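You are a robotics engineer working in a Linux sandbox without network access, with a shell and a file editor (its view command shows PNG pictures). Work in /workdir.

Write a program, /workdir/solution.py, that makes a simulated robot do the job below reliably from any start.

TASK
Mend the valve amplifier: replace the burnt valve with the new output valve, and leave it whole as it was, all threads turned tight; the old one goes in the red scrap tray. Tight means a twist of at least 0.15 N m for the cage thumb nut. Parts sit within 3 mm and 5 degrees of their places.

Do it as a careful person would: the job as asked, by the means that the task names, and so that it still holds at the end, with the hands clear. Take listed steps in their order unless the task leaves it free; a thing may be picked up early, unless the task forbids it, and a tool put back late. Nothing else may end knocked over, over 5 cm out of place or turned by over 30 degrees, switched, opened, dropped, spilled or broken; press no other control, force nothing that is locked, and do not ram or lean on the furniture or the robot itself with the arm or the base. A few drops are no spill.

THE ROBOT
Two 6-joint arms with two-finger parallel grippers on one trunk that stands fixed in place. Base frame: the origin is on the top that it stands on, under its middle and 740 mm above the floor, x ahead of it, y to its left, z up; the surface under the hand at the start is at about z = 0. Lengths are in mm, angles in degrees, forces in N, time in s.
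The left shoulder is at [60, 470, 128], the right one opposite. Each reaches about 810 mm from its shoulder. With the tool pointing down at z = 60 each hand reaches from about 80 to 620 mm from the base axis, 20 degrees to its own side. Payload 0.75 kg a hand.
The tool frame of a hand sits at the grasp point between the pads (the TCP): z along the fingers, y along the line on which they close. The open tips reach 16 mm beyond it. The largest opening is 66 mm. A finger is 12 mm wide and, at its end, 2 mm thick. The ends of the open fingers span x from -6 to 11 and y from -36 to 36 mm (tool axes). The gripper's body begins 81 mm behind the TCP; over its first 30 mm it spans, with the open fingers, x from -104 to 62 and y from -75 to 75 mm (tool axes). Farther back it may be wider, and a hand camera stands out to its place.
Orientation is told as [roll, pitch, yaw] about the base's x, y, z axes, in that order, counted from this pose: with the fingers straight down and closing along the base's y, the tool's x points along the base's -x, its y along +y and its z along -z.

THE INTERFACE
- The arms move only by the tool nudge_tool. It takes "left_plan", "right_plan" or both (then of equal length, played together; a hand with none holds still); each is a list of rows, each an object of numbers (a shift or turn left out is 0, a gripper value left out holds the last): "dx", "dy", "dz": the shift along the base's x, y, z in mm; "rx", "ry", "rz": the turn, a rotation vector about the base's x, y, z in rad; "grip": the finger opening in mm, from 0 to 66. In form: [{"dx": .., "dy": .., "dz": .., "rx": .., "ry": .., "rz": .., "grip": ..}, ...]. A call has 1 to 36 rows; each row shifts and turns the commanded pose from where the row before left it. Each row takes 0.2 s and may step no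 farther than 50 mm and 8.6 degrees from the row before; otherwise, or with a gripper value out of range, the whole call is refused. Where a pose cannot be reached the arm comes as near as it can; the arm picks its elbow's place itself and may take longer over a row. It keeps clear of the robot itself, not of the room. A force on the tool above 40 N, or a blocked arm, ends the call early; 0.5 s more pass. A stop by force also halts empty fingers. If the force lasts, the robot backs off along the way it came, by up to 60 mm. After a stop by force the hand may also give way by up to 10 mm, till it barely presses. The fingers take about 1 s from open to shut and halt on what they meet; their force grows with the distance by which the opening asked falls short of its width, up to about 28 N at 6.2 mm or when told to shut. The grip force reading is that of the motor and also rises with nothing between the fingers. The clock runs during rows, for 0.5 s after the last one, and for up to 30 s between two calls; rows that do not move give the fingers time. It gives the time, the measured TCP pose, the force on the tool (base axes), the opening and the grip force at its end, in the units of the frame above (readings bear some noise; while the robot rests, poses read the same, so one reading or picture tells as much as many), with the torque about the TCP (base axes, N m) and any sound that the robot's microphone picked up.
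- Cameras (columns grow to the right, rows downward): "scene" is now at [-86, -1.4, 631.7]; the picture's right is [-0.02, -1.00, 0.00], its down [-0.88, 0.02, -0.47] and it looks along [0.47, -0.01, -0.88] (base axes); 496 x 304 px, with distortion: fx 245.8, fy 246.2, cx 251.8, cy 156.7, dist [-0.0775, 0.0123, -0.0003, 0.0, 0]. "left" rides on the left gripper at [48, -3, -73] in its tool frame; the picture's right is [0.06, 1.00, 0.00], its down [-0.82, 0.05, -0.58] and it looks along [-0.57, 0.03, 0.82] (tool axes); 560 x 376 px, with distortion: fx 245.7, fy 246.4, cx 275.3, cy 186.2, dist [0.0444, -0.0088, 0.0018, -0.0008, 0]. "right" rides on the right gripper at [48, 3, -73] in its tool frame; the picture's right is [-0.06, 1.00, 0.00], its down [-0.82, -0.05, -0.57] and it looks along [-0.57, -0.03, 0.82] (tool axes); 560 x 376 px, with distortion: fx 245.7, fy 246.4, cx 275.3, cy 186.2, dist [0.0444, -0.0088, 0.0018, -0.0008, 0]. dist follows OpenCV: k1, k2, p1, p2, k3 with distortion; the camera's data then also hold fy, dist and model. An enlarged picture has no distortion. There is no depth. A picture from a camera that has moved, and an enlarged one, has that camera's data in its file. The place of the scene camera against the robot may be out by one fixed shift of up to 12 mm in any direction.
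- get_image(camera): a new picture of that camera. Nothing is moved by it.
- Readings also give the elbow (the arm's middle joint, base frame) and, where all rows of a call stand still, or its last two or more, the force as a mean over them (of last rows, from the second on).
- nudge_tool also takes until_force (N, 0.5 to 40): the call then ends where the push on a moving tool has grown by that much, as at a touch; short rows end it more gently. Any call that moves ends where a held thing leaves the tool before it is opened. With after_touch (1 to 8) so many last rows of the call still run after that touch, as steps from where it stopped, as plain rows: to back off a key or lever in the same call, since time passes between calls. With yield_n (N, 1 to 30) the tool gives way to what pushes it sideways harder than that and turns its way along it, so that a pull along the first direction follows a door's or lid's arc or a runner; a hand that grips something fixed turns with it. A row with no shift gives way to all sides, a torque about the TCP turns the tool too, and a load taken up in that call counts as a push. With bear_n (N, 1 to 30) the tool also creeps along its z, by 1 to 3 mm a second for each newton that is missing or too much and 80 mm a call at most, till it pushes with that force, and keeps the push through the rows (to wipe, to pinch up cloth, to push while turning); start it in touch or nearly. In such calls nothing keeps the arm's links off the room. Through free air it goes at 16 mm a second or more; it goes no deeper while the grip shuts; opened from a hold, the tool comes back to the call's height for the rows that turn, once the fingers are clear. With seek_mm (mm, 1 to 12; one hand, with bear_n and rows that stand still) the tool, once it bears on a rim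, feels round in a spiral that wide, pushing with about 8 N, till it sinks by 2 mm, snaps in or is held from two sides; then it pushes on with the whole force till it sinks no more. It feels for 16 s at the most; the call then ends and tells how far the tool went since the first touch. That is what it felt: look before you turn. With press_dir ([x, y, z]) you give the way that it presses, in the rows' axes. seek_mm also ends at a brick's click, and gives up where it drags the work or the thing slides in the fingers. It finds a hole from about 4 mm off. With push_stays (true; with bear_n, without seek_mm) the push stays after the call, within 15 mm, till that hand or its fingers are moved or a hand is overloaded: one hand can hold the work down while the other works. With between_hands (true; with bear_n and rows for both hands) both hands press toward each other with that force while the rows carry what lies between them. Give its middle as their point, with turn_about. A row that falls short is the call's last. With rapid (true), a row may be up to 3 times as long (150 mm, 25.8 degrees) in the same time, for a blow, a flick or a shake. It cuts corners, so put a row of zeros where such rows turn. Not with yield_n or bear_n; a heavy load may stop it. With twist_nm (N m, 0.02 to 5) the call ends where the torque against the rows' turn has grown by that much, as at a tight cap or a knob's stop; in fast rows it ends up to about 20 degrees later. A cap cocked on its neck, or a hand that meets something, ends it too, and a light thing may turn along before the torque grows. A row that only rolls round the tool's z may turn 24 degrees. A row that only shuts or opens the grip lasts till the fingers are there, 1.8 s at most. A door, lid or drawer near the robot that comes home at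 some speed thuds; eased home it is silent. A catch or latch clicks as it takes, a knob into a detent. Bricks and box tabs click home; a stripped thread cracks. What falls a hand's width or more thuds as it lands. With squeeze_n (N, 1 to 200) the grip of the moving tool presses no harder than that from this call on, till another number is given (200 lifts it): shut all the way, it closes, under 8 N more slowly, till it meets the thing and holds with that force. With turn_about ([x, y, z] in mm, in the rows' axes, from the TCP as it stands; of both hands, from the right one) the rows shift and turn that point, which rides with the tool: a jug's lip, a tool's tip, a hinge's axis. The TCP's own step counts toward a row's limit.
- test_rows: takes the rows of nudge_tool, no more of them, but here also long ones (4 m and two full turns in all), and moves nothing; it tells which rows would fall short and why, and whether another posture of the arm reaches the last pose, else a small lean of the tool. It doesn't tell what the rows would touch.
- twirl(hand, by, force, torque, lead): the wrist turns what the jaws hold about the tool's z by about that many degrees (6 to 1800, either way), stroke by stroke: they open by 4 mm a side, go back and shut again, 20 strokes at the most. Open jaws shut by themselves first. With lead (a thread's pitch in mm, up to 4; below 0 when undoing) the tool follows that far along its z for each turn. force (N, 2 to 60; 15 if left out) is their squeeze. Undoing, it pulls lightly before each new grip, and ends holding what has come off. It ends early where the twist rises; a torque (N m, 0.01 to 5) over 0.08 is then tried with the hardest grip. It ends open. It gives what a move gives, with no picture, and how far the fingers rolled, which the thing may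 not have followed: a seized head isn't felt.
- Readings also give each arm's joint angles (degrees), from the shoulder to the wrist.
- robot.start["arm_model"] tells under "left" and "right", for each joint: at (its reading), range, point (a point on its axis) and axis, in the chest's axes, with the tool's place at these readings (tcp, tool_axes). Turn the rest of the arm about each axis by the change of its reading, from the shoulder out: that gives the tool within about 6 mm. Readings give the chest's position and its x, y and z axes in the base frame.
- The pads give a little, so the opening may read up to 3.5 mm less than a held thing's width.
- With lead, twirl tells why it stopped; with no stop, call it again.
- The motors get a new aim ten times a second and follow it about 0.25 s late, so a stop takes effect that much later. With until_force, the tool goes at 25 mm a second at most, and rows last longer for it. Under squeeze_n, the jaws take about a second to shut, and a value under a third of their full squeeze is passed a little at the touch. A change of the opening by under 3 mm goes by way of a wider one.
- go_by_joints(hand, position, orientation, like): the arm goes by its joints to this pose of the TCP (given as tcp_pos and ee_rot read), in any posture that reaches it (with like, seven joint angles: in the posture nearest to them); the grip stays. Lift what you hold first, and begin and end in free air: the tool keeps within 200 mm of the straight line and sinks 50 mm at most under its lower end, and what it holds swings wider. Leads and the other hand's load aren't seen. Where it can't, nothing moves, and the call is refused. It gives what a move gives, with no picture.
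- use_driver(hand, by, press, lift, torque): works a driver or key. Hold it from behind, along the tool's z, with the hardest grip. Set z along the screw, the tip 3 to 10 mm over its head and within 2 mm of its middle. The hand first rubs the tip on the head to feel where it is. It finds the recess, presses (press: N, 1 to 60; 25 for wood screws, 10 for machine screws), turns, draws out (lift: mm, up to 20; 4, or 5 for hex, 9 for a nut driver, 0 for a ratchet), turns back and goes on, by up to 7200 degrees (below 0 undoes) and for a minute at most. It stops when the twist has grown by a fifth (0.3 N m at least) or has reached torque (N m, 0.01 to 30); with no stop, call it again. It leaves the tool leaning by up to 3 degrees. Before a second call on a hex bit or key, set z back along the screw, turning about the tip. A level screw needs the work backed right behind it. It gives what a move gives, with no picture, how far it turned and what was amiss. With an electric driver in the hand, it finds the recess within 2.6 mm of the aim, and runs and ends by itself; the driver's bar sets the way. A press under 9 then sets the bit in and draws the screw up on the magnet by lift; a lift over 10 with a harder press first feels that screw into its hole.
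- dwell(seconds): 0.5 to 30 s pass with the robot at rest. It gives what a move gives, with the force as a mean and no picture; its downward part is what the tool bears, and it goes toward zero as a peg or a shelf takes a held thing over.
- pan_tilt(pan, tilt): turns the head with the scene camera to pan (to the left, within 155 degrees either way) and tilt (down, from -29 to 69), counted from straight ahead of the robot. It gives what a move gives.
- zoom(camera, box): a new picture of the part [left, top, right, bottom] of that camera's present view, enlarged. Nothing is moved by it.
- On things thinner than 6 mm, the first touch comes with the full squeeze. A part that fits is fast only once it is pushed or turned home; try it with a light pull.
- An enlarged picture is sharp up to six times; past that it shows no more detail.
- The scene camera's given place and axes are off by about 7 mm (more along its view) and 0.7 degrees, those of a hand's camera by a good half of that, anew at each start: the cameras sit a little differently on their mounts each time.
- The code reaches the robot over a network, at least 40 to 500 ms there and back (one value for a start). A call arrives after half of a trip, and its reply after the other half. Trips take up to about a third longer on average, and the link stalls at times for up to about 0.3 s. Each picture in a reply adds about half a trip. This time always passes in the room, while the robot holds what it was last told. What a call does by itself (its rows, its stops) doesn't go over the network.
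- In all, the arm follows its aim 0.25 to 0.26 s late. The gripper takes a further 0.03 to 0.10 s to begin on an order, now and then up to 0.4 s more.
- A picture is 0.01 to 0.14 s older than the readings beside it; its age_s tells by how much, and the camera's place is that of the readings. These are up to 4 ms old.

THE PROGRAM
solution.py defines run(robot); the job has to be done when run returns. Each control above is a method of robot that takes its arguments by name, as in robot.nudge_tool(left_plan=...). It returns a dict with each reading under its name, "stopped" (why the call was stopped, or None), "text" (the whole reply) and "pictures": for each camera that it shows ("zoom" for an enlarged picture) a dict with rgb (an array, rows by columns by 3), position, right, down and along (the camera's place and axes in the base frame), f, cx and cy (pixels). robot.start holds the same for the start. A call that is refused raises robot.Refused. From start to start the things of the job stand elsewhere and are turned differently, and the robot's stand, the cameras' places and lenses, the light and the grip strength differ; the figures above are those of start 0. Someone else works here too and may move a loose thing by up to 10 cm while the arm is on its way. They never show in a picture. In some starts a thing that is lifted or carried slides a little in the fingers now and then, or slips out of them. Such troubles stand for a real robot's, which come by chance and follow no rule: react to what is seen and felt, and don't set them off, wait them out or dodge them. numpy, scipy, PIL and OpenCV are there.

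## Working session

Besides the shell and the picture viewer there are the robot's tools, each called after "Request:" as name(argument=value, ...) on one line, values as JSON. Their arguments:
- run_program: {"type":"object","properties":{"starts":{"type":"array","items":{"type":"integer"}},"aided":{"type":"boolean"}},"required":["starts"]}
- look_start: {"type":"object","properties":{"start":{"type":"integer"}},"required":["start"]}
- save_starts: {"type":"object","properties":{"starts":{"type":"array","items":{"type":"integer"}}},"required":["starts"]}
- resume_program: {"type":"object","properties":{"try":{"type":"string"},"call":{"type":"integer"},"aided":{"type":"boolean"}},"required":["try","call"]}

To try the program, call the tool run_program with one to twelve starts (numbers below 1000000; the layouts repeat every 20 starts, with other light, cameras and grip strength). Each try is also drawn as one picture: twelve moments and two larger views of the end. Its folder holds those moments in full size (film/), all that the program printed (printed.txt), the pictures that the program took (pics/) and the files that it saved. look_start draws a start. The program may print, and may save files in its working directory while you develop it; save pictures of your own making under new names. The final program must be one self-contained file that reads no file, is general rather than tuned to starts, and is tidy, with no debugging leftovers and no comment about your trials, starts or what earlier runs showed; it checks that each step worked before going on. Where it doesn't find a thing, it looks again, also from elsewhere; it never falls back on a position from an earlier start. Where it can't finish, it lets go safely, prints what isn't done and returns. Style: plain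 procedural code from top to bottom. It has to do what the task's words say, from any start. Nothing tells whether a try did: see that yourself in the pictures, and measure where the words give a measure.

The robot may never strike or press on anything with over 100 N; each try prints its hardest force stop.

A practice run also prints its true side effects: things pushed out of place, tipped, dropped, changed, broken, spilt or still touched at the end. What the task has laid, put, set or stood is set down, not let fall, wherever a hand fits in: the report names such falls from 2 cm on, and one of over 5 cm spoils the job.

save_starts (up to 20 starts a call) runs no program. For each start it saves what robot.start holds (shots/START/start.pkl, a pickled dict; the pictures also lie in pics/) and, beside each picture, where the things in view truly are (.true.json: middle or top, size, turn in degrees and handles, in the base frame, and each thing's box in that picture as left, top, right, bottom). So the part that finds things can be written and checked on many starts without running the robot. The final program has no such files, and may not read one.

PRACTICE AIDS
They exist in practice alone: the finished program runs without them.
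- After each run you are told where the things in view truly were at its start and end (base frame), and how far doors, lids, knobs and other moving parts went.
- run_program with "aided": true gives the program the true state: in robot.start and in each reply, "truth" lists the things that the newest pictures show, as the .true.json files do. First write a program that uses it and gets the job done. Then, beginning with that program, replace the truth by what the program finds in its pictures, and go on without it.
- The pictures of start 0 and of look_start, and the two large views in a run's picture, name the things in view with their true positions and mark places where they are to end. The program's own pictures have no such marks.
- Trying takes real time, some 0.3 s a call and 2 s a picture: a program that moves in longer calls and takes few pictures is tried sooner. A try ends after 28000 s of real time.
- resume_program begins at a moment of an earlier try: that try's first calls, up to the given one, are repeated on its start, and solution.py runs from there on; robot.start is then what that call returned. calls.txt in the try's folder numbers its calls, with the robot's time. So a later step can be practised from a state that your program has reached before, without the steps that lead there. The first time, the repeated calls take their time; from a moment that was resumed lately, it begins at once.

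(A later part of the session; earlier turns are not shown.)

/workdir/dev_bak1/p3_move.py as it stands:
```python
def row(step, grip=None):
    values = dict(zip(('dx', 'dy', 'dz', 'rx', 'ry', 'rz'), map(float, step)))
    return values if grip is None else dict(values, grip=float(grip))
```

```bash
cd /workdir; cat dev/p1_base.py
```

```text
import itertools

import cv2
import numpy as np
from scipy.sparse.csgraph import dijkstra
from scipy.spatial.transform import Rotation as Rot

S = {}                                   # everything that is learnt during one run
SIDE = {'left': 1, 'right': -1}
OTHER = {'left': 'right', 'right': 'left'}
DEG = np.pi / 180
UP = np.array([0., 0., 1.])
FINGERS_DOWN = np.diag([-1., 1., -1.])
JOINTS = [0, 1, 3, 4, 5, 6]


class Missed(Exception):
    """A step did not work out."""


# ---------------------------------------------------------------- frames

def frame(p=(0, 0, 0), R=np.eye(3)):
    T = np.eye(4)
    T[:3, :3], T[:3, 3] = R, p
    return T


def turn(v):
    return Rot.from_rotvec(np.array(v, float)).as_matrix()


def inv(T):
    return frame(-T[:3, :3].T @ T[:3, 3], T[:3, :3].T)


def put(T, P):
    return np.asarray(P, float) @ T[:3, :3].T + T[:3, 3]


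def shifted(T, x, pivot=None):
    """T shifted by x[:3] and turned by the rotation vector x[3:] about the pivot."""
    pivot = T[:3, 3] if pivot is None else pivot
    R = turn(x[3:])
    return frame(pivot + R @ (T[:3, 3] - pivot) + x[:3], R @ T[:3, :3])


def between(A, B):
    """The shift and the turn that take A to B."""
    return np.r_[B[:3, 3] - A[:3, 3], Rot.from_matrix(B[:3, :3] @ A[:3, :3].T).as_rotvec()]


def raised(T, dz):
    return frame(T[:3, 3] + dz * UP, T[:3, :3])


def upright(p, yaw):
    """Tool pose with the fingers straight down."""
    return frame(p, turn(UP * yaw * DEG) @ FINGERS_DOWN)


def wrap(angle):
    return (angle + 180) % 360 - 180


def yaw_of(T):
    """Turn of a thing, or of a tool that points down, about the vertical."""
    return np.degrees(np.arctan2(-T[0, 1], T[1, 1]))


def spread(mm, degrees):
    return np.diag(np.r_[np.ones(3) * mm, np.ones(3) * np.multiply(degrees, DEG)] ** 2)


def lattice(*axes):
    return np.stack(np.meshgrid(*[np.atleast_1d(a) for a in axes], indexing='ij'), -1).reshape(-1, len(axes)) * 1.


def span(half, step):
    return np.arange(-half, half + step / 2, step)


# ---------------------------------------------------------------- pictures

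def make_view(picture):
    R = Rot.from_matrix(np.array([picture['right'], picture['down'], picture['along']], float).T).as_matrix()
    rgb = np.ascontiguousarray(picture['rgb'])
    return dict(T=frame(picture['position'], R), f=np.array([picture['f'], picture.get('fy', picture['f'])]),
                c=np.array([picture['cx'], picture['cy']]), dist=np.array(picture.get('dist', np.zeros(5)), float),
                rgb=rgb, im=16 * np.sqrt(cv2.GaussianBlur(rgb.astype(np.float32), (0, 0), 0.6) + 4),
                hidden=np.zeros(rgb.shape[:2], bool))


def project(view, P):
    q = (np.asarray(P, float) - view['T'][:3, 3]) @ view['T'][:3, :3]
    depth = np.maximum(q[..., 2], 0.45 * np.hypot(q[..., 0], q[..., 1]) + 1e-6)
    x, y = q[..., 0] / depth, q[..., 1] / depth
    k1, k2, p1, p2, k3 = view['dist']
    r = x * x + y * y
    g = 1 + r * (k1 + r * (k2 + r * k3))
    return np.stack([x * g + 2 * p1 * x * y + p2 * (r + 2 * x * x),
                     y * g + p1 * (r + 2 * y * y) + 2 * p2 * x * y], -1) * view['f'] + view['c']


def rays(view, uv):
    K = np.array([[view['f'][0], 0, view['c'][0]], [0, view['f'][1], view['c'][1]], [0, 0, 1]])
    n = cv2.undistortPoints(np.asarray(uv, float).reshape(-1, 1, 2), K, view['dist']).reshape(-1, 2)
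    return np.c_[n, np.ones(len(n))] @ view['T'][:3, :3].T


def at_height(view, uv, z):
    eye, d = view['T'][:3, 3], rays(view, uv)
    return eye + d * ((z - eye[2]) / d[:, 2])[:, None]


def sample(image, uv):
    uv = np.asarray(uv, np.float32)
    flat = uv.reshape(-1, uv.shape[-2], 2)
    out = cv2.remap(image, flat[..., 0], flat[..., 1], cv2.INTER_LINEAR, borderMode=cv2.BORDER_REPLICATE)
    return out.reshape(uv.shape[:-1] + image.shape[2:])


def in_sight(view, uv, margin=3):
    h, w = view['hidden'].shape
    u, v = uv[..., 0], uv[..., 1]
    inside = (u > margin) & (u < w - 1 - margin) & (v > margin) & (v < h - 1 - margin)
    return inside & ~view['hidden'][np.clip(v, 0, h - 1).astype(int), np.clip(u, 0, w - 1).astype(int)]


def hide(view, P, margin=4):
    """Leaves out of the view what lies behind the hull of the points P."""
    mask = np.zeros(view['hidden'].shape, np.uint8)
    cv2.fillConvexPoly(mask, cv2.convexHull(np.round(project(view, P)).astype(np.int32)), 1)
    view['hidden'] = view['hidden'] | (cv2.dilate(mask, np.ones((2 * margin + 1,) * 2)) > 0)


# ---------------------------------------------------------------- shapes: rows of edge points and their directions

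def line(a, b, n):
    a, b = np.array(a, float), np.array(b, float)
    t = (np.arange(n) + 0.5) / n
    return np.c_[a + t[:, None] * (b - a), np.tile((b - a) / np.linalg.norm(b - a), (n, 1))]


def ring(centre, r, n, start=0., sweep=360.):
    a = (start + sweep * (np.arange(n) + 0.5) / n) * DEG
    return np.c_[centre[0] + r * np.cos(a), centre[1] + r * np.sin(a), np.full(n, float(centre[2])),
                 -np.sin(a), np.cos(a), np.zeros(n)]


def oblong(x0, x1, y0, y1, z, nx, ny, cut=2):
    return ([line((x, y0 + cut, z), (x, y1 - cut, z), ny) for x in (x0, x1)]
            + [line((x0 + cut, y, z), (x1 - cut, y, z), nx) for y in (y0, y1)])


def corners(box):
    return np.array([[x, y, z] for x in box[0:2] for y in box[2:4] for z in box[4:6]], float)


def unblocked(E, eye, boxes):
    """The edge points that no box (x0, x1, y0, y1, z0, z1) hides from the eye."""
    boxes = np.array(boxes, float)[:, None]
    d = eye - E[:, :3]
    d = np.where(np.abs(d) < 1e-6, 1e-6, d)
    a, b = (boxes[..., 0::2] + 1.2 - E[:, :3]) / d, (boxes[..., 1::2] - 1.2 - E[:, :3]) / d
    near, far = np.minimum(a, b).max(-1), np.maximum(a, b).min(-1)
    return E[~((near < far) & (far > 0) & (near < 1)).any(0)]


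STUD_Y, VALVE_Y, DECK = 122., 54., 56.
TRANSFORMERS = ((84.45, 114.5, 46.3, 130., DECK, 123.), (84.35, 114.3, -51., 14.8, DECK, 111.))
AMP_BOXES = ((-36, 132, -150, 150, 3, 55), (70, 129, 56, 119, DECK, 114), (72, 125, -43, 6, DECK, 104),
             (88, 112, -97, -73, DECK, 110), (92, 108, -135, -119, DECK, 101)) + TRANSFORMERS
SEATS = {'cage': frame((0, 0, DECK)), 'burnt valve': frame((0, 0, 57)), 'new valve': frame((0, 0, 57)),
         'left nut': frame((0, STUD_Y, 58)), 'right nut': frame((0, -STUD_Y, 58))}


def mounted(name):
    return np.array_equal(S['at'].get(name), SEATS.get(name, 0))


def cage_edges():
    E = oblong(-27.1, 27.1, -80.1, 80.1, 96, 12, 36, 5) + oblong(-27.1, 27.1, -80.1, 80.1, 81.1, 8, 24, 5)
    for s in (1, -1):
        E += [line((x, s * 84, 0.6), (x, s * 131, 0.6), 12) for x in (-13.25, 13.25)]
        E.append(line((-9, s * 136.3, 0.6), (9, s * 136.3, 0.6), 6))
    return np.vstack(E)


def amp_shape(eye):
    """The amplifier, with the parts that are on it now; the origin is on the table under the middle socket."""
    E = oblong(-35.8, 132.5, -150, 150, 55.2, 40, 70) + oblong(-35.8, 132.5, -150, 150, 3.4, 20, 35)
    E += [ring((x, y, DECK), 3.45, 12) for x in (-27.45, 124.15) for y in (-141.25, 141.25)]
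    for x0, x1, y0, y1, _, top in TRANSFORMERS:
        E += oblong(x0, x1, y0, y1, top, 7, 18)
        E += [line((x, y, 60), (x, y, top - 2), 10) for x in (x0, x1) for y in (y0, y1)]
    E += [ring((100.3, -84.3, 111.8), 14.6, 24), ring((100.6, -127.3, 102.4), 10.3, 16)]
    boxes = list(AMP_BOXES)
    if mounted('cage'):
        E.append(cage_edges() + [0, 0, DECK, 0, 0, 0])
        boxes.append((-27, 27, -80, 80, DECK, 152))
    else:
        middle = [0] * (mounted('burnt valve') or mounted('new valve'))
        boxes += [(-15, 15, y - 15, y + 15, DECK, 143) for y in [-VALVE_Y, VALVE_Y] + middle]
    for hand, s in SIDE.items():
        if mounted(hand + ' nut'):
            E.append(ring((0, s * STUD_Y, 76.3), 11.9, 32))
            boxes.append((-11, 11, s * STUD_Y - 11, s * STUD_Y + 11, 66, 76))
    return unblocked(np.vstack(E), eye, boxes)


def cage_shape(eye):
    """The cage with the slots in its top; a slot's near edge is the cleaner one."""
    E = [line((-15, y + side, 96), (15, y + side, 96), 6 if side * (eye[1] - y) > 0 else 2)
         for y in span(66, 11) for side in (-2, 2)]
    return unblocked(np.vstack(E + [cage_edges()]), eye, [(-27, 27, -80, 80, 0, 96)])


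def tray_shape(eye):
    return np.vstack(oblong(-50, 50, -75, 75, 34, 24, 36, 12))


def round_shape(eye, rings, walls, dome=None):
    """Edges of a thing that is round about its z: rings (r, z), walls (r, z0, z1) and a dome (r, z, height)."""
    far, side = np.hypot(eye[0], eye[1]), np.arctan2(eye[1], eye[0])
    E = [ring((0, 0, z), r, 40) for r, z in rings]
    for r, z0, z1 in walls:
        if far > max(1.2 * r, 0.15 * abs(eye[2])):
            for a in side + np.array([1, -1]) * np.arccos(r / far):
                E.append(line((r * np.cos(a), r * np.sin(a), z0 + 1), (r * np.cos(a), r * np.sin(a), z1 - 1), 10))
    E, solids = np.vstack(E), list(walls)
    if dome:
        r, z, height = dome
        size, solids = np.array([r, r, height]), solids + [(r, z - 1, z + 0.7 * height)]
        to_eye = (eye - z * UP) / size
        far = np.linalg.norm(to_eye)
        R = Rot.align_vectors([to_eye / far], [UP])[0].as_matrix()
        outline = ring((0, 0, 1 / far), np.sqrt(1 - far ** -2), 60)
        outline = np.c_[outline[:, :3] @ R.T * size + z * UP, outline[:, 3:] @ R.T]
    way = (eye - E[:, :3]) / np.linalg.norm(eye - E[:, :3], axis=1)[:, None]
    P = E[:, None, :3] + way[:, None] * np.geomspace(2, 90, 30)[:, None]
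    for r, z0, z1 in solids:
        inside = (np.hypot(P[..., 0], P[..., 1]) < r - 0.4) & (P[..., 2] > z0 + 0.3) & (P[..., 2] < z1 - 0.3)
        E, P = E[~inside.any(1)], P[~inside.any(1)]
    return np.vstack([E, outline[outline[:, 2] > z - 1]]) if dome else E


def nut_shape(eye):
    return round_shape(eye, [(11.9, 18.3), (11.9, 10.5), (7, 0)], [(11.9, 10, 19), (7, 0, 10)])


def valve_shape(eye):
    """The origin is at the tip of the spigot, and the white stripe faces -x."""
    return round_shape(eye, [(16.2, 14.5), (16.2, 33.2), (14.7, 73)], [(16.2, 14, 34)], (14.7, 75, 11))


def finger_shape(gap):
    E = []
    for s in (1, -1):
        E += [line((7.7, s * (gap / 2 + .1), 16), (0.1, s * gap / 2, 15.45), 10),
              line((-0.88, s * (gap / 2 - .05), 15.4), (-22.93, s * (gap / 2 + 6.08), -45), 40)[1:],
              line((8.63, s * (gap / 2 + 1.93), 16), (15.96, s * (gap / 2 + 17.22), -20), 30)[1:]]
    return np.vstack(E)


FINGER_HULL = np.array([[9, 0, 16], [-1, 0, 16], [9, 2, 16], [-28, 7.6, -60], [16, 17.2, -20], [22, 45, -45],
                        [0, 45, -62], [0, 7.6, -62]])


def hoops(*sizes):
    return np.vstack([ring((0, 0, z), r, 8, 22.5)[:, :3] for r, z in sizes])


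# For each kind of thing: its edges, points on its outside, the boxes that it fills and their rounding, the tilts at
# which it can rest, the height at which it is gripped, where that point then lies in the tool's frame, how far the
# fingers go down round it, the opening before and after, and its weight.
KINDS = {
    'nut': dict(shape=nut_shape, hull=hoops((7, 0), (12, 10), (12, 19)), boxes=[(-4, 4, -4, 4, 6, 12)], rounding=8,
                tilts=(0, 64, 90, 180), grip=14.5, pad=(1.5, 0, 9), depth=20, wide=36, width=22.4, weight=0.4,
                tips=[(0, 0, 0), (0, 0, 10)]),
    'valve': dict(shape=valve_shape, hull=hoops((4, 0), (16, 14), (16, 34), (15, 55), (15, 76), (8, 86)),
                  boxes=[(0, 0, 0, 0, 16, 72)], rounding=16,
                  tilts=(0, 92), grip=66, pad=(1.5, 0, 8), depth=36, wide=42, width=27.6, weight=0.4,
                  tips=[(0, 0, 0), (0, 0, 20)]),
    'cage': dict(shape=cage_shape, hull=np.vstack([lattice((-27, 27), span(80, 32), (0, 48, 96)),
                                                   lattice((-13, 13), (-136, -110, 110, 136), 0)]),
                 boxes=[(-27, 27, -80, 80, 0, 96), (-13, 13, -136, 136, 0, 2)], rounding=0,
                 tilts=(0,), grip=88.5, pad=(0, 0, 5), depth=27, wide=66, width=53.4, weight=2,
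                 tips=[(0, STUD_Y, 0), (0, -STUD_Y, 0)]),
    'tray': dict(shape=tray_shape, hull=corners((-50, 50, -75, 75, 0, 34)), rounding=0, tilts=(0,),
                 boxes=[(-50, 50, -75, 75, 0, 4), (-50, -45, -75, 75, 0, 34), (45, 50, -75, 75, 0, 34),
                        (-50, 50, -75, -70, 0, 34), (-50, 50, 70, 75, 0, 34)])}


def kind(name):
    return KINDS[name.split()[-1]]


def is_round(name):
    return name.endswith(('nut', 'valve'))


def middle_of(name):
    return kind(name)['hull'][:, 2].max() / 2 * UP


# ---------------------------------------------------------------- fitting shapes to pictures

def picture_edges(view, T, E):
    uv = project(view, put(T, E[:, :3]))
    t = project(view, put(T, E[:, :3] + 0.5 * E[:, 3:])) - uv
    return uv, t / (np.linalg.norm(t, axis=1)[:, None] + 1e-9)


def nearest_edges(view, T, shape, reach):
    """For each edge point of the shape: the edge next to it in the picture, its normal, and a weight."""
    E = shape(put(inv(T), view['T'][:3, 3]))
    uv, t = picture_edges(view, T, E)
    ok = in_sight(view, uv)
    E, uv, t = E[ok], uv[ok], t[ok]
    n = np.c_[-t[:, 1], t[:, 0]]
    if not len(E):
        return E[:, :3], uv, n, np.zeros(0)
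    s = np.arange(-reach - 1.5, reach + 1.51, 0.5)
    profile = sum(sample(view['im'], (uv + k * t)[:, None] + s[None, :, None] * n[:, None]) for k in (-1, 0, 1)) / 3
    g, s = np.linalg.norm(profile[:, 4:] - profile[:, :-4], axis=2) / 2, s[2:-2]
    peak = (g[:, 1:-1] >= g[:, :-2]) & (g[:, 1:-1] > g[:, 2:])
    merit = peak * np.sqrt(g[:, 1:-1]) * np.exp(-0.5 * (s[1:-1] / (0.7 * reach)) ** 2)
    i, k = merit.argmax(1) + 1, np.arange(len(E))
    before, best, after = g[k, i - 1], g[k, i], g[k, i + 1]
    offset = np.clip(s[i] + 0.25 * (before - after) / np.minimum(before - 2 * best + after, -1e-6), -reach, reach)
    return E[:, :3], uv + offset[:, None] * n, n, np.clip((best - 2) / 8, 0, 1) * (merit.max(1) > 0)


def fit(views, shape, T0, cov, pivot=None, reaches=(8, 5, 3, 2, 2), x=np.zeros(6)):
    """Pose of a shape from its edges in the views, with T0 and cov as what was known before.
    Gives the pose, its step x from T0, the share of edges that match, and the information of the pictures."""
    L = np.linalg.cholesky(cov + spread(1e-4, 1e-4))
    z = np.linalg.solve(L, x)
    for reach in reaches:
        found = [(view,) + nearest_edges(view, shifted(T0, L @ z, pivot), shape, reach) for view in views]
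        weight = np.concatenate([f[4] for f in found])
        if len(weight) < 12:
            return dict(T=T0, x=np.zeros(6), score=0., count=0, info=np.zeros((6, 6)))

        def misses(step):
            T = shifted(T0, step, pivot)
            return np.concatenate([((project(v, put(T, P)) - uv) * n).sum(1) for v, P, uv, n, _ in found])

        for _ in range(3):
            r = misses(L @ z)
            J = np.stack([(misses(L @ z + e * h) - r) / h for e, h in zip(np.eye(6), [.01] * 3 + [1e-4] * 3)], 1)
            W = weight / (1 + (r / (0.25 * reach)) ** 2) ** 2 / 2
            info = J.T @ (J * W[:, None])
            z = z - np.linalg.solve(L.T @ info @ L + np.eye(6), L.T @ J.T @ (W * r) + z)
    match = weight * np.exp(-misses(L @ z) ** 2)
    return dict(T=shifted(T0, L @ z, pivot), x=L @ z, score=match.mean(), count=len(weight), info=info)


def edge_maps(view):
    """For twelve directions: how much of an edge of that direction lies near each pixel."""
    im = cv2.GaussianBlur(view['im'], (0, 0), 0.8)
    gx, gy = cv2.Sobel(im, -1, 1, 0) / 8, cv2.Sobel(im, -1, 0, 1) / 8
    maps = []
    for a in np.arange(12) * np.pi / 12:
        along = np.linalg.norm(gx * np.cos(a) + gy * np.sin(a), axis=2)
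        across = np.linalg.norm(gy * np.cos(a) - gx * np.sin(a), axis=2)
        m = np.clip((across - 2 * along - 1) / 5, 0, 1).astype(np.float32)
        m[view['hidden']] = 0.1
        m = cv2.GaussianBlur(cv2.dilate(m, np.ones((3, 3))), (0, 0), 1.5)
        maps.append(m - 0.5 * cv2.GaussianBlur(m, (0, 0), 12))
    return np.pad(np.array(maps), ((0, 0), (1, 1), (1, 1)))


def best_steps(view, shape, T0, steps, pivot, apart, n, maps=None):
    """The n steps from T0, a way apart, at which the shape lies best on the picture's edges, each with its merit."""
    maps = edge_maps(view) if maps is None else maps
    E = shape(put(inv(T0), view['T'][:3, 3]))
    E = E[::len(E) // 200 + 1]
    P, D = put(T0, E[:, :3]) - pivot, E[:, 3:] @ T0[:3, :3].T
    merit = []
    for part in np.array_split(steps, len(steps) // 1500 + 1):
        R = Rot.from_rotvec(part[:, 3:]).as_matrix().transpose(0, 2, 1)
        Q = P @ R + pivot + part[:, None, :3]
        uv = project(view, Q)
        t = project(view, Q + 0.5 * D @ R) - uv
        way = np.round(np.arctan2(t[..., 1], t[..., 0]) * 12 / np.pi).astype(int) % 12
        merit.append(maps[way, np.clip(uv[..., 1] + 1.5, 0, maps.shape[1] - 1).astype(int),
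                          np.clip(uv[..., 0] + 1.5, 0, maps.shape[2] - 1).astype(int)].sum(1) / np.sqrt(len(E) + 1))
    merit, best = np.concatenate(merit), []
    for _ in range(n):
        best.append((merit.max(), steps[merit.argmax()]))
        merit[np.linalg.norm((steps - best[-1][1]) / apart, axis=1) < 1] = -np.inf
    return best
```

```bash
cd /workdir; cat dev/p2_arm.py
```

```text
# ---------------------------------------------------------------- the arms, and where their hands truly are

# The errors of an arm: joint offsets, the shift and turn of its foot and of its tool, and what is left locally.
ERROR_SIZES = np.r_[np.array([1.5, 1.5, 1.5, 3.5, 3, 3]) * DEG, [10] * 3, [1 * DEG] * 3, [1] * 3, [.3 * DEG] * 3,
                    [1] * 3, [.25 * DEG] * 3]
POSE_WEIGHTS = np.array([1, 1, 1, 150, 150, 150])


def chain(hand, q):
    """For rows of joint angles (rad): the axes and points of the six joints, and the tool's pose as it is read."""
    arm, q = S[hand]['model'], np.atleast_2d(q)
    T, axes, points = np.tile(np.eye(4), (len(q), 1, 1)), [], []
    for axis, point, angle in zip(arm['axis'], arm['point'], (q - arm['at']).T):
        axes.append(T[:, :3, :3] @ axis)
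        points.append(T[:, :3, :3] @ point + T[:, :3, 3])
        K, joint = np.cross(np.eye(3), axis), np.tile(np.eye(4), (len(q), 1, 1))
        joint[:, :3, :3] += np.sin(angle)[:, None, None] * K + (1 - np.cos(angle))[:, None, None] * (K @ K)
        joint[:, :3, 3] = point - joint[:, :3, :3] @ point
        T = T @ joint
    return np.stack(axes, 1), np.stack(points, 1), T @ arm['tool']


def reading(hand, q):
    return chain(hand, q)[2][0]


def true_chain(hand, q):
    """The same as chain, with the arm's errors as they are known, in the amplifier's frame."""
    errors = S[hand]['errors']
    axes, points, T = chain(hand, q + errors[:6])
    foot = shifted(np.eye(4), errors[6:12], S[hand]['model']['point'][0])
    T = foot @ T @ frame(errors[12:15], turn(errors[15:18]))
    T[:, :3, 3] += errors[18:21]
    T[:, :3, :3] = turn(errors[21:24]) @ T[:, :3, :3]
    foot = inv(S['amp']) @ foot
    return axes @ foot[:3, :3].T, put(foot, points), inv(S['amp']) @ T


def tool(hand):
    """The best guess at the true pose of the tool, in the amplifier's frame."""
    return true_chain(hand, S[hand]['q'])[2][0]


def solve(hand, T, q, model=true_chain):
    """The joint angles near q at which the tool is at T, or None."""
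    for _ in range(40):
        axes, points, now = (part[0] for part in model(hand, q))
        miss = between(now, T) * POSE_WEIGHTS
        if np.linalg.norm(miss) < 0.02:
            return q
        J = np.vstack([np.cross(axes, now[:3, 3] - points).T, axes.T]) * POSE_WEIGHTS[:, None]
        q = q + np.linalg.solve(J.T @ J + 20 * np.eye(6), J.T @ miss) / max(1, np.linalg.norm(miss) / 80)
    return None


def note_reading(hand, T):
    rough = np.array(S['now'][hand + '_joint angles'])[JOINTS] * DEG
    q = solve(hand, T, rough, chain)
    S[hand]['q'] = rough if q is None or np.abs(q - rough).max() > 0.1 else q


def call(name, **arguments):
    reply = getattr(S['robot'], name)(**arguments)
    S['heard'] += [row for row in reply['text'].splitlines() if row.startswith('heard')]
    if 'left_tcp_pos' in reply:
        before, S['now'] = S.get('now'), reply
        for hand in SIDE:
            if not before or any(before[hand + key] != reply[hand + key] for key in ('_tcp_pos', '_ee_rot')):
                R = Rot.from_euler('xyz', reply[hand + '_ee_rot'], degrees=True).as_matrix() @ FINGERS_DOWN
                note_reading(hand, frame(reply[hand + '_tcp_pos'] + S[hand]['bias'], R))
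    return reply


def gap(hand):
    return S['now'][hand + '_finger_gap']


def nominal_mount(hand):
    s = SIDE[hand]
    axes = [[0.0599 * s, 0.9982, 0], [-0.8168, 0.049 * s, -0.575], [-0.574, 0.0344 * s, 0.8182]]
    return frame((47.7, -2.9 * s, -73.9), Rot.from_matrix(np.array(axes).T).as_matrix())


def look(hand):
    """A picture of a hand's camera, placed in the tool's frame."""
    H = S[hand]
    view = make_view(call('get_image', camera=hand)['pictures'][hand])
    read = view['T'] @ inv(nominal_mount(hand))
    note_reading(hand, read)
    H['bias'] = H['bias'] + 0.4 * np.clip(read[:3, 3] - S['now'][hand + '_tcp_pos'] - H['bias'], -1, 1)
    view['T'] = H['mount']
    for s in (1, -1):
        hide(view, (FINGER_HULL + [0, gap(hand) / 2, 0]) * [1, s, 1])
    other = inv(tool(hand)) @ tool(OTHER[hand])
    if np.linalg.norm(other[:3, 3]) < 350:
        for box in BODY_BOXES + ((-20, 20, -45, 45, -81, 16),):
            hide(view, put(other, corners(box)))
    return view


def placed(view, T):
    return dict(view, T=T @ view['T'])


def calibrate_camera(hand):
    """Finds the camera's place on the hand from the outline of the open fingers. Tells whether it matched."""
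    view, E, mount = look(hand), finger_shape(gap(hand)), nominal_mount(hand)
    view.update(T=mount, hidden=np.zeros_like(view['hidden']))
    steps = lattice(span(10, .5), span(10, .5), span(12, 1.5), 0, 0, 0)
    best = max((fit([view], lambda eye: E, np.eye(4), spread(4, .3), mount[:3, 3], (4, 3, 2, 2), x) for _, x in
                best_steps(view, lambda eye: E, np.eye(4), steps, mount[:3, 3], (2, 2, 4, 1, 1, 1), 6)),
               key=lambda f: f['score'])
    S[hand]['mount'] = inv(best['T']) @ mount
    dbg('mount', hand, best['score'], best['x'][:3], best['x'][3:] / DEG)
    return best['score'] > 0.75


def error_effects(hand):
    """How each error of the arm shifts and turns its tool, in the amplifier's frame."""
    axes, points, T = (part[0] for part in true_chain(hand, S[hand]['q']))
    tcp, base = T[:3, 3], np.kron(np.eye(2), S['amp'][:3, :3].T)
    lever = np.block([[np.eye(3), np.cross(np.eye(3), tcp - points[0]).T], [np.zeros((3, 3)), np.eye(3)]])
    return np.hstack([np.vstack([np.cross(axes, tcp - points).T, axes.T]), lever @ base,
                      np.kron(np.eye(2), T[:3, :3]), base])


def take_bearing(hand, view, wide=False):
    """Learns the arm's errors from the amplifier's edges in a picture of its camera. Tells whether they matched."""
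    H, view = S[hand], dict(view)
    if H['held']:
        hide(view, put(H['hold'], kind(H['held'])['hull']), 8)
    way = between(H['last_bearing'], reading(hand, H['q']))
    keep = np.exp(-0.002 - np.linalg.norm(way[:3]) / 150 - np.linalg.norm(way[3:]) / 2)
    fade = np.r_[np.ones(18), np.full(6, keep)]
    H['errors'], H['last_bearing'] = H['errors'] * fade, reading(hand, H['q'])
    H['cov'] = H['cov'] * np.outer(fade, fade) + np.diag((1 - fade ** 2) * ERROR_SIZES ** 2)
    J = error_effects(hand)
    T, cov = tool(hand), J @ H['cov'] @ J.T
    views, tcp, eye = [placed(view, T)], T[:3, 3], put(T, H['mount'][:3, 3])
    if wide:
        turns, maps, starts = lattice(0, 0, 0, *[span(9, 1) * DEG] * 3), edge_maps(view), []
        for offset in ((0, 0, 0), (9, 9, 0), (9, -9, 0), (-9, 9, 0), (-9, -9, 0)):
            steps = best_steps(views[0], amp_shape, frame(offset), turns, eye, .045, 2, maps)
            starts += [between(frame(tcp), shifted(frame(tcp + offset), x, eye)) for _, x in steps]
        best = max((fit(views, amp_shape, np.eye(4), cov, tcp, x=x) for x in starts), key=lambda f: f['score'])
    else:
        best = max((fit(views, amp_shape, np.eye(4), cov, tcp, reaches) for reaches in ((3, 2, 2), (8, 5, 3, 2, 2))),
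                   key=lambda f: f['score'])
    good = best['score'] > 0.5 and best['count'] > 40
    if good:
        gain = H['cov'] @ J.T @ np.linalg.inv(cov)
        for _ in range(2):
            H['errors'] = H['errors'] + gain @ between(tool(hand), inv(best['T']) @ T)
        H['cov'] = H['cov'] - gain @ (cov - np.linalg.inv(np.linalg.inv(cov) + best['info'])) @ gain.T
    dbg_fit('bearing ' + hand, views, amp_shape, best)
    return good


def begin(robot):
    S.clear()
    S.update(robot=robot, amp=np.eye(4), scene_fix=np.eye(4), clutter=None, lost=set(), heard=[],
             at={name: T for name, T in SEATS.items() if name != 'new valve'})
    chest = np.array(robot.start['chest position'])
    for hand in SIDE:
        told = robot.start['arm_model'][hand]
        end = frame(told['tcp'] + chest, Rot.from_matrix(np.array(told['tool_axes']).T).as_matrix())
        axis, point = np.array(told['axis'])[JOINTS], np.array(told['point'])[JOINTS] + chest
        axis[5], point[5] = end[:3, 2] * np.sign(end[:3, 2] @ axis[5]), put(end, (0, 0, -95))
        model = dict(axis=axis / np.linalg.norm(axis, axis=1)[:, None], point=point, tool=end,
                     at=np.array(told['at'])[JOINTS] * DEG, range=np.array(told['range'])[JOINTS] * DEG)
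        S[hand] = dict(model=model, errors=np.zeros(24), cov=np.diag(ERROR_SIZES ** 2), mount=nominal_mount(hand),
                       bias=np.zeros(3), last_bearing=np.eye(4), sag=np.zeros(6), held=None, hold=None, aim=None,
                       nut_height=0.)
    call('dwell', seconds=0.5)
```

```bash
cd /workdir; cat dev/p3_move.py
```

```text
# ---------------------------------------------------------------- moving the soft arms

GIVE = 1 / np.array([43, 265, 227, 10, 37, 10.4])               # of each joint, in rad for a N m
FRICTION = np.array([.26, .45, .42, .1, .1, .3]) * DEG          # how far a joint trails its aim
ARM_WEIGHT = np.array([0, 9, 9, 0, 0, 0])                       # what the motors leave uncarried, in N at the tool
TOO_FINE = np.array([.02, .06, .08, .1, .1, .15]) * DEG         # turns that are not worth trying
ROLL = np.eye(6)[5]


def aims_for(hand, Q, way=0., push=0.):
    """What to command for the joints to stop at Q, having turned that way, while the tool pushes down."""
    axes, points, T = chain(hand, Q)
    lever = np.cross(axes, T[:, None, :3, 3] - points)[..., 2] / 1000
    load = kind(S[hand]['held'])['weight'] if S[hand]['held'] else 0
    return Q + S[hand]['sag'] + FRICTION * way + GIVE * lever * (ARM_WEIGHT + load - push)


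def rows_of(hand, plan):
    """Rows for a plan, which is a list of (joint angles, opening or None), each with the aim that it leads to."""
    rows, last = [], S[hand]['aim']
    for aim, opening in plan:
        step = between(*chain(hand, [last, aim])[2])
        most = 23.5 if np.array_equal(aim[:5], last[:5]) else 8.2
        n = int(1 + max(np.linalg.norm(step[:3]) / 47, np.linalg.norm(step[3:]) / DEG / most))
        aims = [last + (aim - last) * k / n for k in range(n)] + [aim]
        poses = chain(hand, aims)[2]
        for k in range(n):
            row = dict(zip(('dx', 'dy', 'dz', 'rx', 'ry', 'rz'), between(poses[k], poses[k + 1]).round(7).tolist()))
            rows.append((row if opening is None else dict(row, grip=float(opening)), aims[k + 1]))
        last = aim
    return rows


def play(plans, **options):
    """Plays the plans of one hand or of both, and checks that nothing was hit or lost."""
    rows = {hand: rows_of(hand, plan) for hand, plan in plans.items()}
    n = max(map(len, rows.values()))
    for k in range(0, n, 36):
        parts = {hand: (r + [({'dx': 0.}, r[-1][1])] * (n - len(r)))[k:k + 36] for hand, r in rows.items()}
        reply = call('nudge_tool', **{h + '_plan': [row for row, _ in part] for h, part in parts.items()}, **options)
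        for hand, part in parts.items():
            S[hand]['aim'] = aims_for(hand, S[hand]['q'])[0] if reply['stopped'] else part[-1][1]
        for hand in plans:
            name = S[hand]['held']
            if name and gap(hand) < 0.6 * kind(name)['width']:
                S['at'][name], S[hand]['held'] = tool(hand) @ S[hand]['hold'], None
                S['lost'].add(name)
                raise Missed(f'the {name} slipped out of the fingers')
        if reply['stopped']:
            raise Missed(reply['stopped'])
    return reply


def set_grip(hand, opening, **options):
    return play({hand: [(S[hand]['aim'], opening)]}, **options)


def relax(hand, push=0.):
    """Takes the aim back to where the arm is, so that it no longer presses on what it touches."""
    play({hand: [(aims_for(hand, S[hand]['q'], push=push)[0], None)]})


def follow(hand, Q, opening=None, push=None):
    """Goes through the joint angles Q, a row for each. Without a push the way is free, and the arm's sag is learnt."""
    H = S[hand]
    way = np.clip(np.diff(np.vstack([H['q'], Q]), axis=0) / TOO_FINE * 2, -1, 1) * (abs(Q - H['q']) > TOO_FINE).any(0)
    aims = aims_for(hand, Q, way, (push or 0) * np.linspace(0, 1, len(Q) + 1)[1:, None])
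    play({hand: [(aim, opening) for aim in aims] + [(aims[-1], None)]})
    if push is None:
        gain = np.array([.35, .5, .3, .2, .15, .2]) * abs(way[-1])
        H['sag'] = np.clip(H['sag'] + gain * np.clip(Q[-1] - H['q'], -.5 * DEG, .5 * DEG), -DEG, DEG)


def move(hand, T, pace=8., opening=None, push=None):
    """Moves the tool straight to T, by so many mm a row."""
    start, Q = tool(hand), [S[hand]['q']]
    step = between(start, T)
    n = int(1 + max(np.linalg.norm(step[:3]) / pace, np.linalg.norm(step[3:]) / DEG / 4))
    for k in range(1, n + 1):
        Q.append(solve(hand, shifted(start, step * k / n), Q[-1]))
        if Q[-1] is None:
            raise Missed(f'the {hand} hand cannot reach')
    follow(hand, np.array(Q[1:]), opening, push)


def stray(hand, T):
    """How far the fingertips, or the tips of what they hold, are from their places for T. Height counts little."""
    H = S[hand]
    P = put(H['hold'], kind(H['held'])['tips']) if H['held'] else [(0, 20, 10), (0, -20, 10)]
    return np.linalg.norm((put(tool(hand), P) - put(T, P)) * [1, 1, 0.2], axis=1).max()


def settle(hand, T, within=0.6, tries=6):
    """Brings the tool to T exactly."""
    for _ in range(tries):
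        if stray(hand, T) < within:
            break
        move(hand, T)
    dbg('settled', hand, _, stray(hand, T), between(tool(hand), T) * [1, 1, 1, 57, 57, 57])


def touch_down(hand, T, heights):
    """Lowers the tool to these heights over T in turn, till it is held up. Tells how far above T it is."""
    for height in heights:
        move(hand, raised(T, height), 2, push=0)
        if tool(hand)[2, 3] - T[2, 3] - height > 5:
            break
    dbg('touched', hand, height, between(tool(hand), T) * [1, 1, 1, 57, 57, 57], S['now'][hand + '_force'])
    return tool(hand)[2, 3] - T[2, 3]


# ---------------------------------------------------------------- keeping clear of things

BODY_BOXES = ((-30, 30, -75, 75, -111, -81), (-104, -30, -25, 25, -140, -81), (36, 62, -21, 21, -120, -60),
              (-32, 32, -32, 32, -230, -111))
BODY_POINTS = np.vstack([lattice(*[np.linspace(a, b, 2 + (b - a) // 32) for a, b in zip(box[0::2], box[1::2])])
                         for box in BODY_BOXES])
FINGER_POINTS = np.vstack([FINGER_HULL] + [line(FINGER_HULL[a], FINGER_HULL[b], 4)[:, :3]
                                           for a, b in ((1, 3), (0, 7), (2, 4), (2, 6), (4, 5), (1, 6))])


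def obstacles(hand, ignore):
    """Rows of (pose, box, rounding). The room behind the amplifier, where its leaflet stands, is one of them."""
    amp, base, other = np.eye(4), inv(S['amp']), 'left' if hand == 'right' else 'right'
    found = [(amp, box, 0) for box in AMP_BOXES + ((-52, -36, -135, 10, 12, 42),)]
    found += [(amp, (0, 0, y, y, DECK, 128), 16) for y in (-VALVE_Y, VALVE_Y)]
    found += [(amp, (0, 0, y, y, DECK, 63), 3) for y in (-STUD_Y, STUD_Y)]
    found += [(frame((150, 0, 0), turn((0, 15 * DEG, 0))), (0, 500, -360, 400, 0, 280), 0),
              (base, (0, 0, 0, 0, 0, 700), 22), (base, (-40, 40, -40, 40, 0, 14), 0)]
    found += [(base, (20, 60, y, y, -100, 60), 95) for y in (-470, 470)]
    found += [(tool(other), box, 0) for box in BODY_BOXES + ((-20, 20, -45, 45, -81, 16),)]
    for name, T in S['at'].items():
        if name not in ignore and name not in S['lost']:
            found += [(T, box, kind(name)['rounding']) for box in kind(name)['boxes']]
    return found


def room(P, blocks):
    """How far each of the points P is from the nearest obstacle, or from what else stands on the table."""
    nearest = np.maximum(clutter_distance(P), P[..., 2] - 25)
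    for T, box, rounding in blocks:
        Q = put(inv(T), P)
        d = np.maximum(np.array(box[0::2]) - Q, Q - np.array(box[1::2]))
        nearest = np.minimum(nearest, np.linalg.norm(np.maximum(d, 0), axis=-1) + np.minimum(d.max(-1), 0) - rounding)
    return nearest


def clearance(hand, Q, opening, ignore=(), carried=np.zeros((0, 3))):
    """For rows of joint angles: the least room round the gripper, the forearm and the carried points."""
    _, joints, T = true_chain(hand, Q)
    finger, blocks = FINGER_POINTS + [0, opening / 2, 0], obstacles(hand, ignore)
    P = np.vstack([finger, finger * [1, -1, 1], BODY_POINTS, carried]) @ T[:, :3, :3].transpose(0, 2, 1)
    forearm = joints[:, 4, None] + np.linspace(0, 1, 8)[:, None] * (joints[:, 2] - joints[:, 4])[:, None]
    P += T[:, None, :3, 3]
    return np.min([room(P, blocks).min(1), P[..., 2].min(1), room(forearm, blocks).min(1) - 40], 0)


def posture(hand, T):
    """Joint angles that bring the tool to T, with some range to spare; or None."""
    arm = S[hand]['model']
    out, was = put(S['amp'] @ T, (0, 0, -200)) - arm['point'][1], arm['tool'][:3, 3] - arm['point'][1]
    if not 230 < np.linalg.norm(out) < 615:
        return None
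    q = arm['at'].copy()
    q[0] += arm['axis'][0, 2] * (np.arctan2(out[1], out[0]) - np.arctan2(was[1], was[0]))
    axes, _, now = (part[0] for part in true_chain(hand, q))
    q[5] += np.arctan2(axes[5] @ np.cross(now[:3, 1], T[:3, 1]), now[:3, 1] @ T[:3, 1])
    q = solve(hand, T, q)
    if q is None:
        return None
    q[5] = wrap(q[5] / DEG) * DEG
    spare = np.array([5, 4, 14, 60, 3, 12]) * DEG
    return q if (q > arm['range'][:, 0] + spare).all() and (q < arm['range'][:, 1] - spare).all() and q[4] > .3 else None


def fits_at(hand, poses, opening, ignore=(), margin=3.):
    """Whether the hand reaches all these poses and has room there."""
    Q = []
    for T in poses:
        Q.append(posture(hand, T))
        if Q[-1] is None or abs(Q[-1][5] - Q[0][5]) > 2 or clearance(hand, Q[-1], opening, ignore)[0] < margin:
            return False
    return True


def eased(hand, stops, pace):
    """Joint angles, row by row, that lead gently from stop to stop."""
    Q = []
    for a, b in zip(stops, stops[1:]):
        far = np.linalg.norm(between(*chain(hand, [a, b])[2])[:3])
        t = np.linspace(0, 1, int(2 + 1.5 * max(far / pace, np.abs(b - a).max() / DEG / 7)))[1:, None]
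        Q.append(a + (b - a) * t * t * (3 - 2 * t))
    return np.vstack(Q)


def way_points(hand, goal, top):
    """Joint angles for places round the two ends of a way and round its middle, at the height top and above."""
    found, limits = [], S[hand]['model']['range']
    for q, wide in ((S[hand]['q'], 70), (goal, 70), ((S[hand]['q'] + goal) / 2, 140)):
        T = true_chain(hand, q)[2][0]
        found += [solve(hand, frame(T[:3, 3] * [1, 1, 0] + shift, T[:3, :3]), q)
                  for shift in lattice(span(wide, 70), span(wide, 70), top + np.array([0, 35, 80, 140]))]
    return [q for q in found if q is not None and (q > limits[:, 0] + .05).all() and (q < limits[:, 1] - .05).all()]


def travel(hand, T, opening=None):
    """Goes to T by a short way that is clear."""
    H = S[hand]
    start, goal = tool(hand), posture(hand, T)
    if goal is None:
        raise Missed(f'the {hand} hand cannot reach')
    carried = put(H['hold'], kind(H['held'])['hull']) if H['held'] else np.zeros((0, 3))
    wide = max(gap(hand), opening or 0)
    ends = clearance(hand, [H['q'], goal], wide, carried=carried)

    def is_clear(Q):
        far = np.linalg.norm(true_chain(hand, Q)[2][:, None, :3, 3] - [start[:3, 3], T[:3, 3]], axis=2)
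        return clearance(hand, Q, wide, carried=carried) > np.minimum((ends + 0.2 * far).min(1) - 2, 14)

    stops = np.array([H['q'], goal])
    if not is_clear(eased(hand, stops, 18)).all():
        more = np.array(way_points(hand, goal, max(start[2, 3], T[2, 3])) + [goal])
        stops = np.vstack([stops, more[is_clear(more)]])
    places = np.c_[true_chain(hand, stops)[2][:, :3, 3], 60 * stops]
    cost, checked = 30 + np.linalg.norm(places[:, None] - places, axis=2), set()
    for _ in range(1500):
        onward, way = dijkstra(cost, indices=1, return_predecessors=True)[1], [0]
        if onward[0] < 0:
            break
        while way[-1] != 1:
            way.append(onward[way[-1]])
        for a, b in zip(way, way[1:]):
            if (a, b) not in checked and not is_clear(eased(hand, stops[[a, b]], 18)).all():
                cost[a, b] = cost[b, a] = np.inf
                break
            checked.add((a, b))
        else:
            dbg('travel', hand, _, places[way[1:], :3].round().tolist(), 'ends', ends)
            return follow(hand, eased(hand, stops[way], 20 if H['held'] else 32), opening)
    raise Missed(f'the {hand} hand finds no clear way')
```

```bash
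cd /workdir; cat dev/p4_see.py
```

```text
# ---------------------------------------------------------------- finding things

CELL = 4.
TABLE = lattice(np.arange(-440, 240, CELL), span(700, CELL), 0).reshape(170, -1, 3)
AMP_HULLS = [corners(box) for box in AMP_BOXES + ((-52, -36, -135, 10, 12, 42), (-16, 16, -70, 70, DECK, 143))]


def scene_view():
    """A picture of the scene camera, placed in the amplifier's frame."""
    return placed(make_view(call('get_image', camera='scene')['pictures']['scene']), S['scene_fix'])


def enlarged(view, point, radius, hand=None):
    """A new picture of the part of the view that lies within the radius of the point."""
    size = np.array(view['hidden'].shape[::-1])
    half = size / size[1] * min(view['f'][1] * radius / np.linalg.norm(point - view['T'][:3, 3]), size[1] / 2)
    middle = np.clip(project(view, point), half, size - half)
    reply = call('zoom', camera=hand or 'scene', box=np.r_[middle - half, middle + half].tolist())
    return dict(make_view(reply['pictures']['zoom']), T=view['T'])


def find_amp():
    """Sets the amplifier's frame from the scene camera."""
    view, T0 = scene_view(), inv(S['amp']) @ frame((250, 0, 0))
    doubt = spread(10, (1, 1, 4))
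    steps = lattice(span(175, 7), span(280, 7), 0, 0, 0, span(24, 6) * DEG)
    for _, x in best_steps(view, amp_shape, T0, steps, T0[:3, 3], (20, 20, 1, 1, 1, .3), 4):
        T = fit([view], amp_shape, shifted(T0, x), doubt, reaches=(3, 2, 2))['T']
        close = enlarged(view, put(T, (50, 0, 70)), 125)
        found = fit([close], amp_shape, T, doubt)
        dbg_fit('amp', [close], amp_shape, found)
        if found['score'] > 0.5:
            level = frame(found['T'][:3, 3] * [1, 1, 0], turn(UP * yaw_of(found['T']) * DEG))
            S['amp'], S['scene_fix'] = S['amp'] @ level, inv(found['T']) @ S['scene_fix']
            S['at'] = {name: T if mounted(name) else inv(level) @ T for name, T in S['at'].items()}
            return True
    return False


def tints(view):
    """Maps of the picture's colours. The table's own colour is the commonest one round the amplifier."""
    rgb = cv2.GaussianBlur(view['rgb'].astype(np.float32), (0, 0), 0.7) + 8
    r, g, b = np.moveaxis(rgb, 2, 0)
    hue = np.dstack([np.log(r / g), np.log(b / g), np.log(g)])
    uv = project(view, lattice(np.arange(-180, 120, 12), span(420, 12), 0))
    seen = in_sight(view, uv)
    off = hue - np.median(sample(hue, uv[seen] if seen.any() else uv), 0)
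    table = (np.hypot(off[..., 0], off[..., 1]) < 0.13) & (off[..., 2] > -0.9) & (off[..., 2] < 0.6)
    red, brown = (r > 2 * g) & (r > 2 * b), (r > 1.3 * g) & (g > 1.15 * b)
    return dict(table=table, tray=red, nut=(g > 1.55 * b) & (r > g) & (r < 1.65 * g),
                valve=~(table | red | brown), cage=~table & (off[..., 2] < -0.5))


def from_above(view, image, z):
    """The image as a map of the level z, and where that map is known."""
    uv = project(view, TABLE + z * UP)
    known = in_sight(view, uv)
    return sample(image.astype(np.float32), uv) * known, known


def without_known(view, but=None, amp=True):
    view = dict(view)
    hulls = [put(T, kind(name)['hull']) for name, T in S['at'].items() if name != but and name not in S['lost']]
    for P in hulls + AMP_HULLS * amp:
        hide(view, P, 3)
    return view


def map_table(view):
    """Notes how far each place on the table is from things that have no model here, and from the table's edge."""
    free = from_above(view, tints(view)['table'] | without_known(view)['hidden'], 0)[0] > 0.5
    free = cv2.morphologyEx(free.astype(np.uint8), cv2.MORPH_CLOSE, np.ones((3, 3)))
    S['clutter'] = cv2.distanceTransform(np.pad(free, 1), cv2.DIST_L2, 3)[1:-1, 1:-1] * CELL
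    dbg_map(S['clutter'])


def clutter_distance(P):
    if S['clutter'] is None:
        return np.full(P.shape[:-1], 1e3)
    i = np.clip(np.round((P[..., :2] - TABLE[0, 0, :2]) / CELL).astype(int), 0, np.array(TABLE.shape[:2]) - 1)
    return S['clutter'][i[..., 0], i[..., 1]]


def likely_spots(view, name):
    """Places on the table and on the amplifier's deck where the colours suggest the thing."""
    size = np.ptp(kind(name)['hull'], axis=0).mean() / CELL
    colours, base, spots = tints(view), put(S['amp'], TABLE), []
    from_shoulder = np.hypot(base[..., 0] - 60, np.abs(base[..., 1]) - 470)
    round_about = cv2.GaussianBlur(from_above(view, colours['table'], 0)[0], (0, 0), 1.3 * size)
    possible = (from_shoulder > 130) & (np.hypot(base[..., 0], base[..., 1]) > 55) & (base[..., 0] > -85)
    possible &= round_about > 0.15
    on_deck = (TABLE[..., 0] > -36) & (TABLE[..., 0] < 132) & (np.abs(TABLE[..., 1]) < 150)
    for level, allowed in ((0, possible & ~on_deck & (TABLE[..., 0] < 190)), (DECK, on_deck)):
        seen = from_above(without_known(view, name, amp=not level), colours[name.split()[-1]],
                          level + 0.7 * middle_of(name)[2])[0]
        merit = cv2.GaussianBlur(seen, (0, 0), size / 3) - 1.5 * cv2.GaussianBlur(seen, (0, 0), size)
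        merit *= allowed
        for _ in range(6):
            best = np.unravel_index(merit.argmax(), merit.shape)
            if merit[best] > 0.06:
                spots.append((merit[best] - level / 400, TABLE[best] + level * UP))
            merit[np.linalg.norm(TABLE - TABLE[best], axis=2) < 45] = 0
    return [spot for _, spot in sorted(spots, key=lambda s: -s[0])]


def resting(name, spot, tilt=0., azimuth=0.):
    """Pose of a thing that rests on a level surface with its middle over the spot."""
    R = turn(UP * azimuth * DEG) @ turn((0, tilt * DEG, 0))
    return frame(spot - (R @ middle_of(name)) * [1, 1, 0] - (kind(name)['hull'] @ R[2]).min() * UP, R)


def tilt_of(T):
    return np.degrees(np.arccos(np.clip(T[2, 2], -1, 1)))


def doubt_for(name, T, mm, degrees):
    """A spread of poses, in which a round thing keeps its turn about its own axis."""
    keep = np.eye(6)
    keep[3:, 3:] -= is_round(name) * np.outer(T[:3, 2], T[:3, 2])
    return keep @ spread(np.array(mm), degrees) @ keep


def looks_like(view, name, T):
    """Whether the colours at this pose are those of the thing."""
    middle = np.broadcast_to(middle_of(name), kind(name)['hull'].shape)
    uv = project(view, put(T, np.vstack([middle + k * (kind(name)['hull'] - middle) for k in (.3, .6, .8)])))
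    uv = uv[in_sight(view, uv)]
    return len(uv) > 5 and sample(tints(view)[name.split()[-1]].astype(np.float32), uv).mean() > 0.3


def recognise(view, name, spot, reach, fine):
    """The best fit of the thing, in any way that it can rest, within that reach of the spot."""
    shape, maps, guesses = kind(name)['shape'], edge_maps(view), []
    for tilt in kind(name)['tilts']:
        turns = not is_round(name) or tilt % 180 > 0
        steps = lattice(span(reach, fine), span(reach, fine), 0, 0, 0, span(10 * turns, 10) * DEG)
        found = []
        for azimuth in (0,) if not turns else range(0, 360, 30) if is_round(name) else range(-90, 90, 30):
            T = resting(name, spot, tilt, azimuth)
            found += [(merit, shifted(T, x, spot)) for merit, x in best_steps(view, shape, T, steps, spot, 6, 2, maps)]
        guesses += [T for _, T in sorted(found, key=lambda f: -f[0])[:3]]
    fits = [fit([view], shape, T, doubt_for(name, T, (4, 4, 1), (1, 1, 8)), put(T, middle_of(name))) for T in guesses]
    return max(fits, key=lambda f: f['count'] * (f['score'] - 0.4))


def search(view, name, hand=None):
    """Looks for the thing in the view: where it was, and wherever else it seems to be."""
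    size = np.linalg.norm(np.ptp(kind(name)['hull'], axis=0))
    spots = likely_spots(view, name)
    if name in S['at']:
        spots.sort(key=lambda spot: np.linalg.norm((spot - S['at'][name][:3, 3])[:2]) > size / 2)
    for spot in spots[:7]:
        close = enlarged(view, spot + middle_of(name) / 2, 0.45 * size + 45, hand)
        found = recognise(without_known(close, name, amp=False), name, spot, 14 + size / 6, 1.5 + size / 120)
        dbg_fit(f'{name} at {spot}', [close], kind(name)['shape'], found)
        if found['score'] > 0.5 and found['count'] > 40 and looks_like(close, name, found['T']):
            S['at'][name] = found['T']
            S['lost'].discard(name)
            return True
    return False


def sight(hand, view, name, reach=0.):
    """Corrects the pose of a thing that lies before the hand. Tells whether it is there."""
    T, shape, view = S['at'][name], kind(name)['shape'], placed(view, tool(hand))
    middle, starts = put(T, middle_of(name)), [np.zeros(6)]
    if reach:
        steps = lattice(span(reach, 1.5), span(reach, 1.5), span(4, 4), 0, 0, span(0 if is_round(name) else 4, 2) * DEG)
        starts += [x for _, x in best_steps(view, shape, T, steps, middle, (5, 5, 20, 1, 1, 1), 3)]
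    doubt = doubt_for(name, T, (8, 8, 3), (1, 1, 6))
    found = max((fit([view], shape, T, doubt, middle, (6, 4, 3, 2, 2), x) for x in starts), key=lambda f: f['score'])
    dbg_fit('sight ' + name, [view], shape, found)
    if found['score'] < 0.38 or found['count'] < 20:
        return False
    S['at'][name] = found['T']
    return True


def check_hold(hand, view):
    """Measures how the held thing sits between the fingers."""
    H = S[hand]
    name, T = H['held'], H['hold']
    shape, pad = kind(name)['shape'], np.array(kind(name)['pad'], float)
    doubt = doubt_for(name, T, (3, 0.5, 4), (1, 8, 1))
    found = fit([view], shape, T, doubt, pad, (6, 4, 3, 2, 2))
    if found['score'] < 0.7:
        steps = lattice(span(9, 1), 0, np.arange(-6, 17, 1.5), 0, span(24, 2) * DEG, 0)
        found = max([found] + [fit([view], shape, T, doubt, pad, (6, 4, 3, 2, 2), x) for _, x in
                               best_steps(view, shape, T, steps, pad, (3, 3, 4, 1, .1, 1), 4)], key=lambda f: f['score'])
    dbg_fit('hold ' + name, [view], shape, found)
    if found['score'] > 0.45:
        H['hold'] = found['T']
    return found['score'] > 0.45


def find_stripe(view, T):
    """The pose T of a valve, turned about its axis so that it has its white stripe where the view shows it; or None."""
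    a, eye = np.arange(360) * DEG, put(inv(T), view['T'][:3, 3])
    normal = np.c_[-np.cos(a), -np.sin(a), 0 * a]
    uv = project(view, put(T, 16.2 * normal[:, None] + np.linspace(19, 29, 6)[:, None] * UP))
    facing = (normal @ eye - 16.2 > 0.25 * (np.hypot(eye[0], eye[1]) - 16.2)) & in_sight(view, uv).all(1)
    bright = np.median(sample(view['rgb'].astype(np.float32).mean(2), uv), 1) + 10
    inner, before, after = (np.mean([np.roll(bright, k) for k in ks], 0)
                            for ks in (range(-6, 7), range(10, 16), range(-15, -9)))
    merit = np.where(facing, inner / np.maximum(before, after), 0)
    best = merit.argmax()
    dbg('stripe', best, merit[best], inner[best], facing.sum())
    if merit[best] < 1.6:
        return None
    weight = np.maximum(np.roll(bright, 11 - best)[:23] - (before[best] + after[best] + inner[best]) / 3, 0)
    return T @ frame(R=turn(UP * (best + weight @ np.arange(-11, 12) / weight.sum()) * DEG))
```

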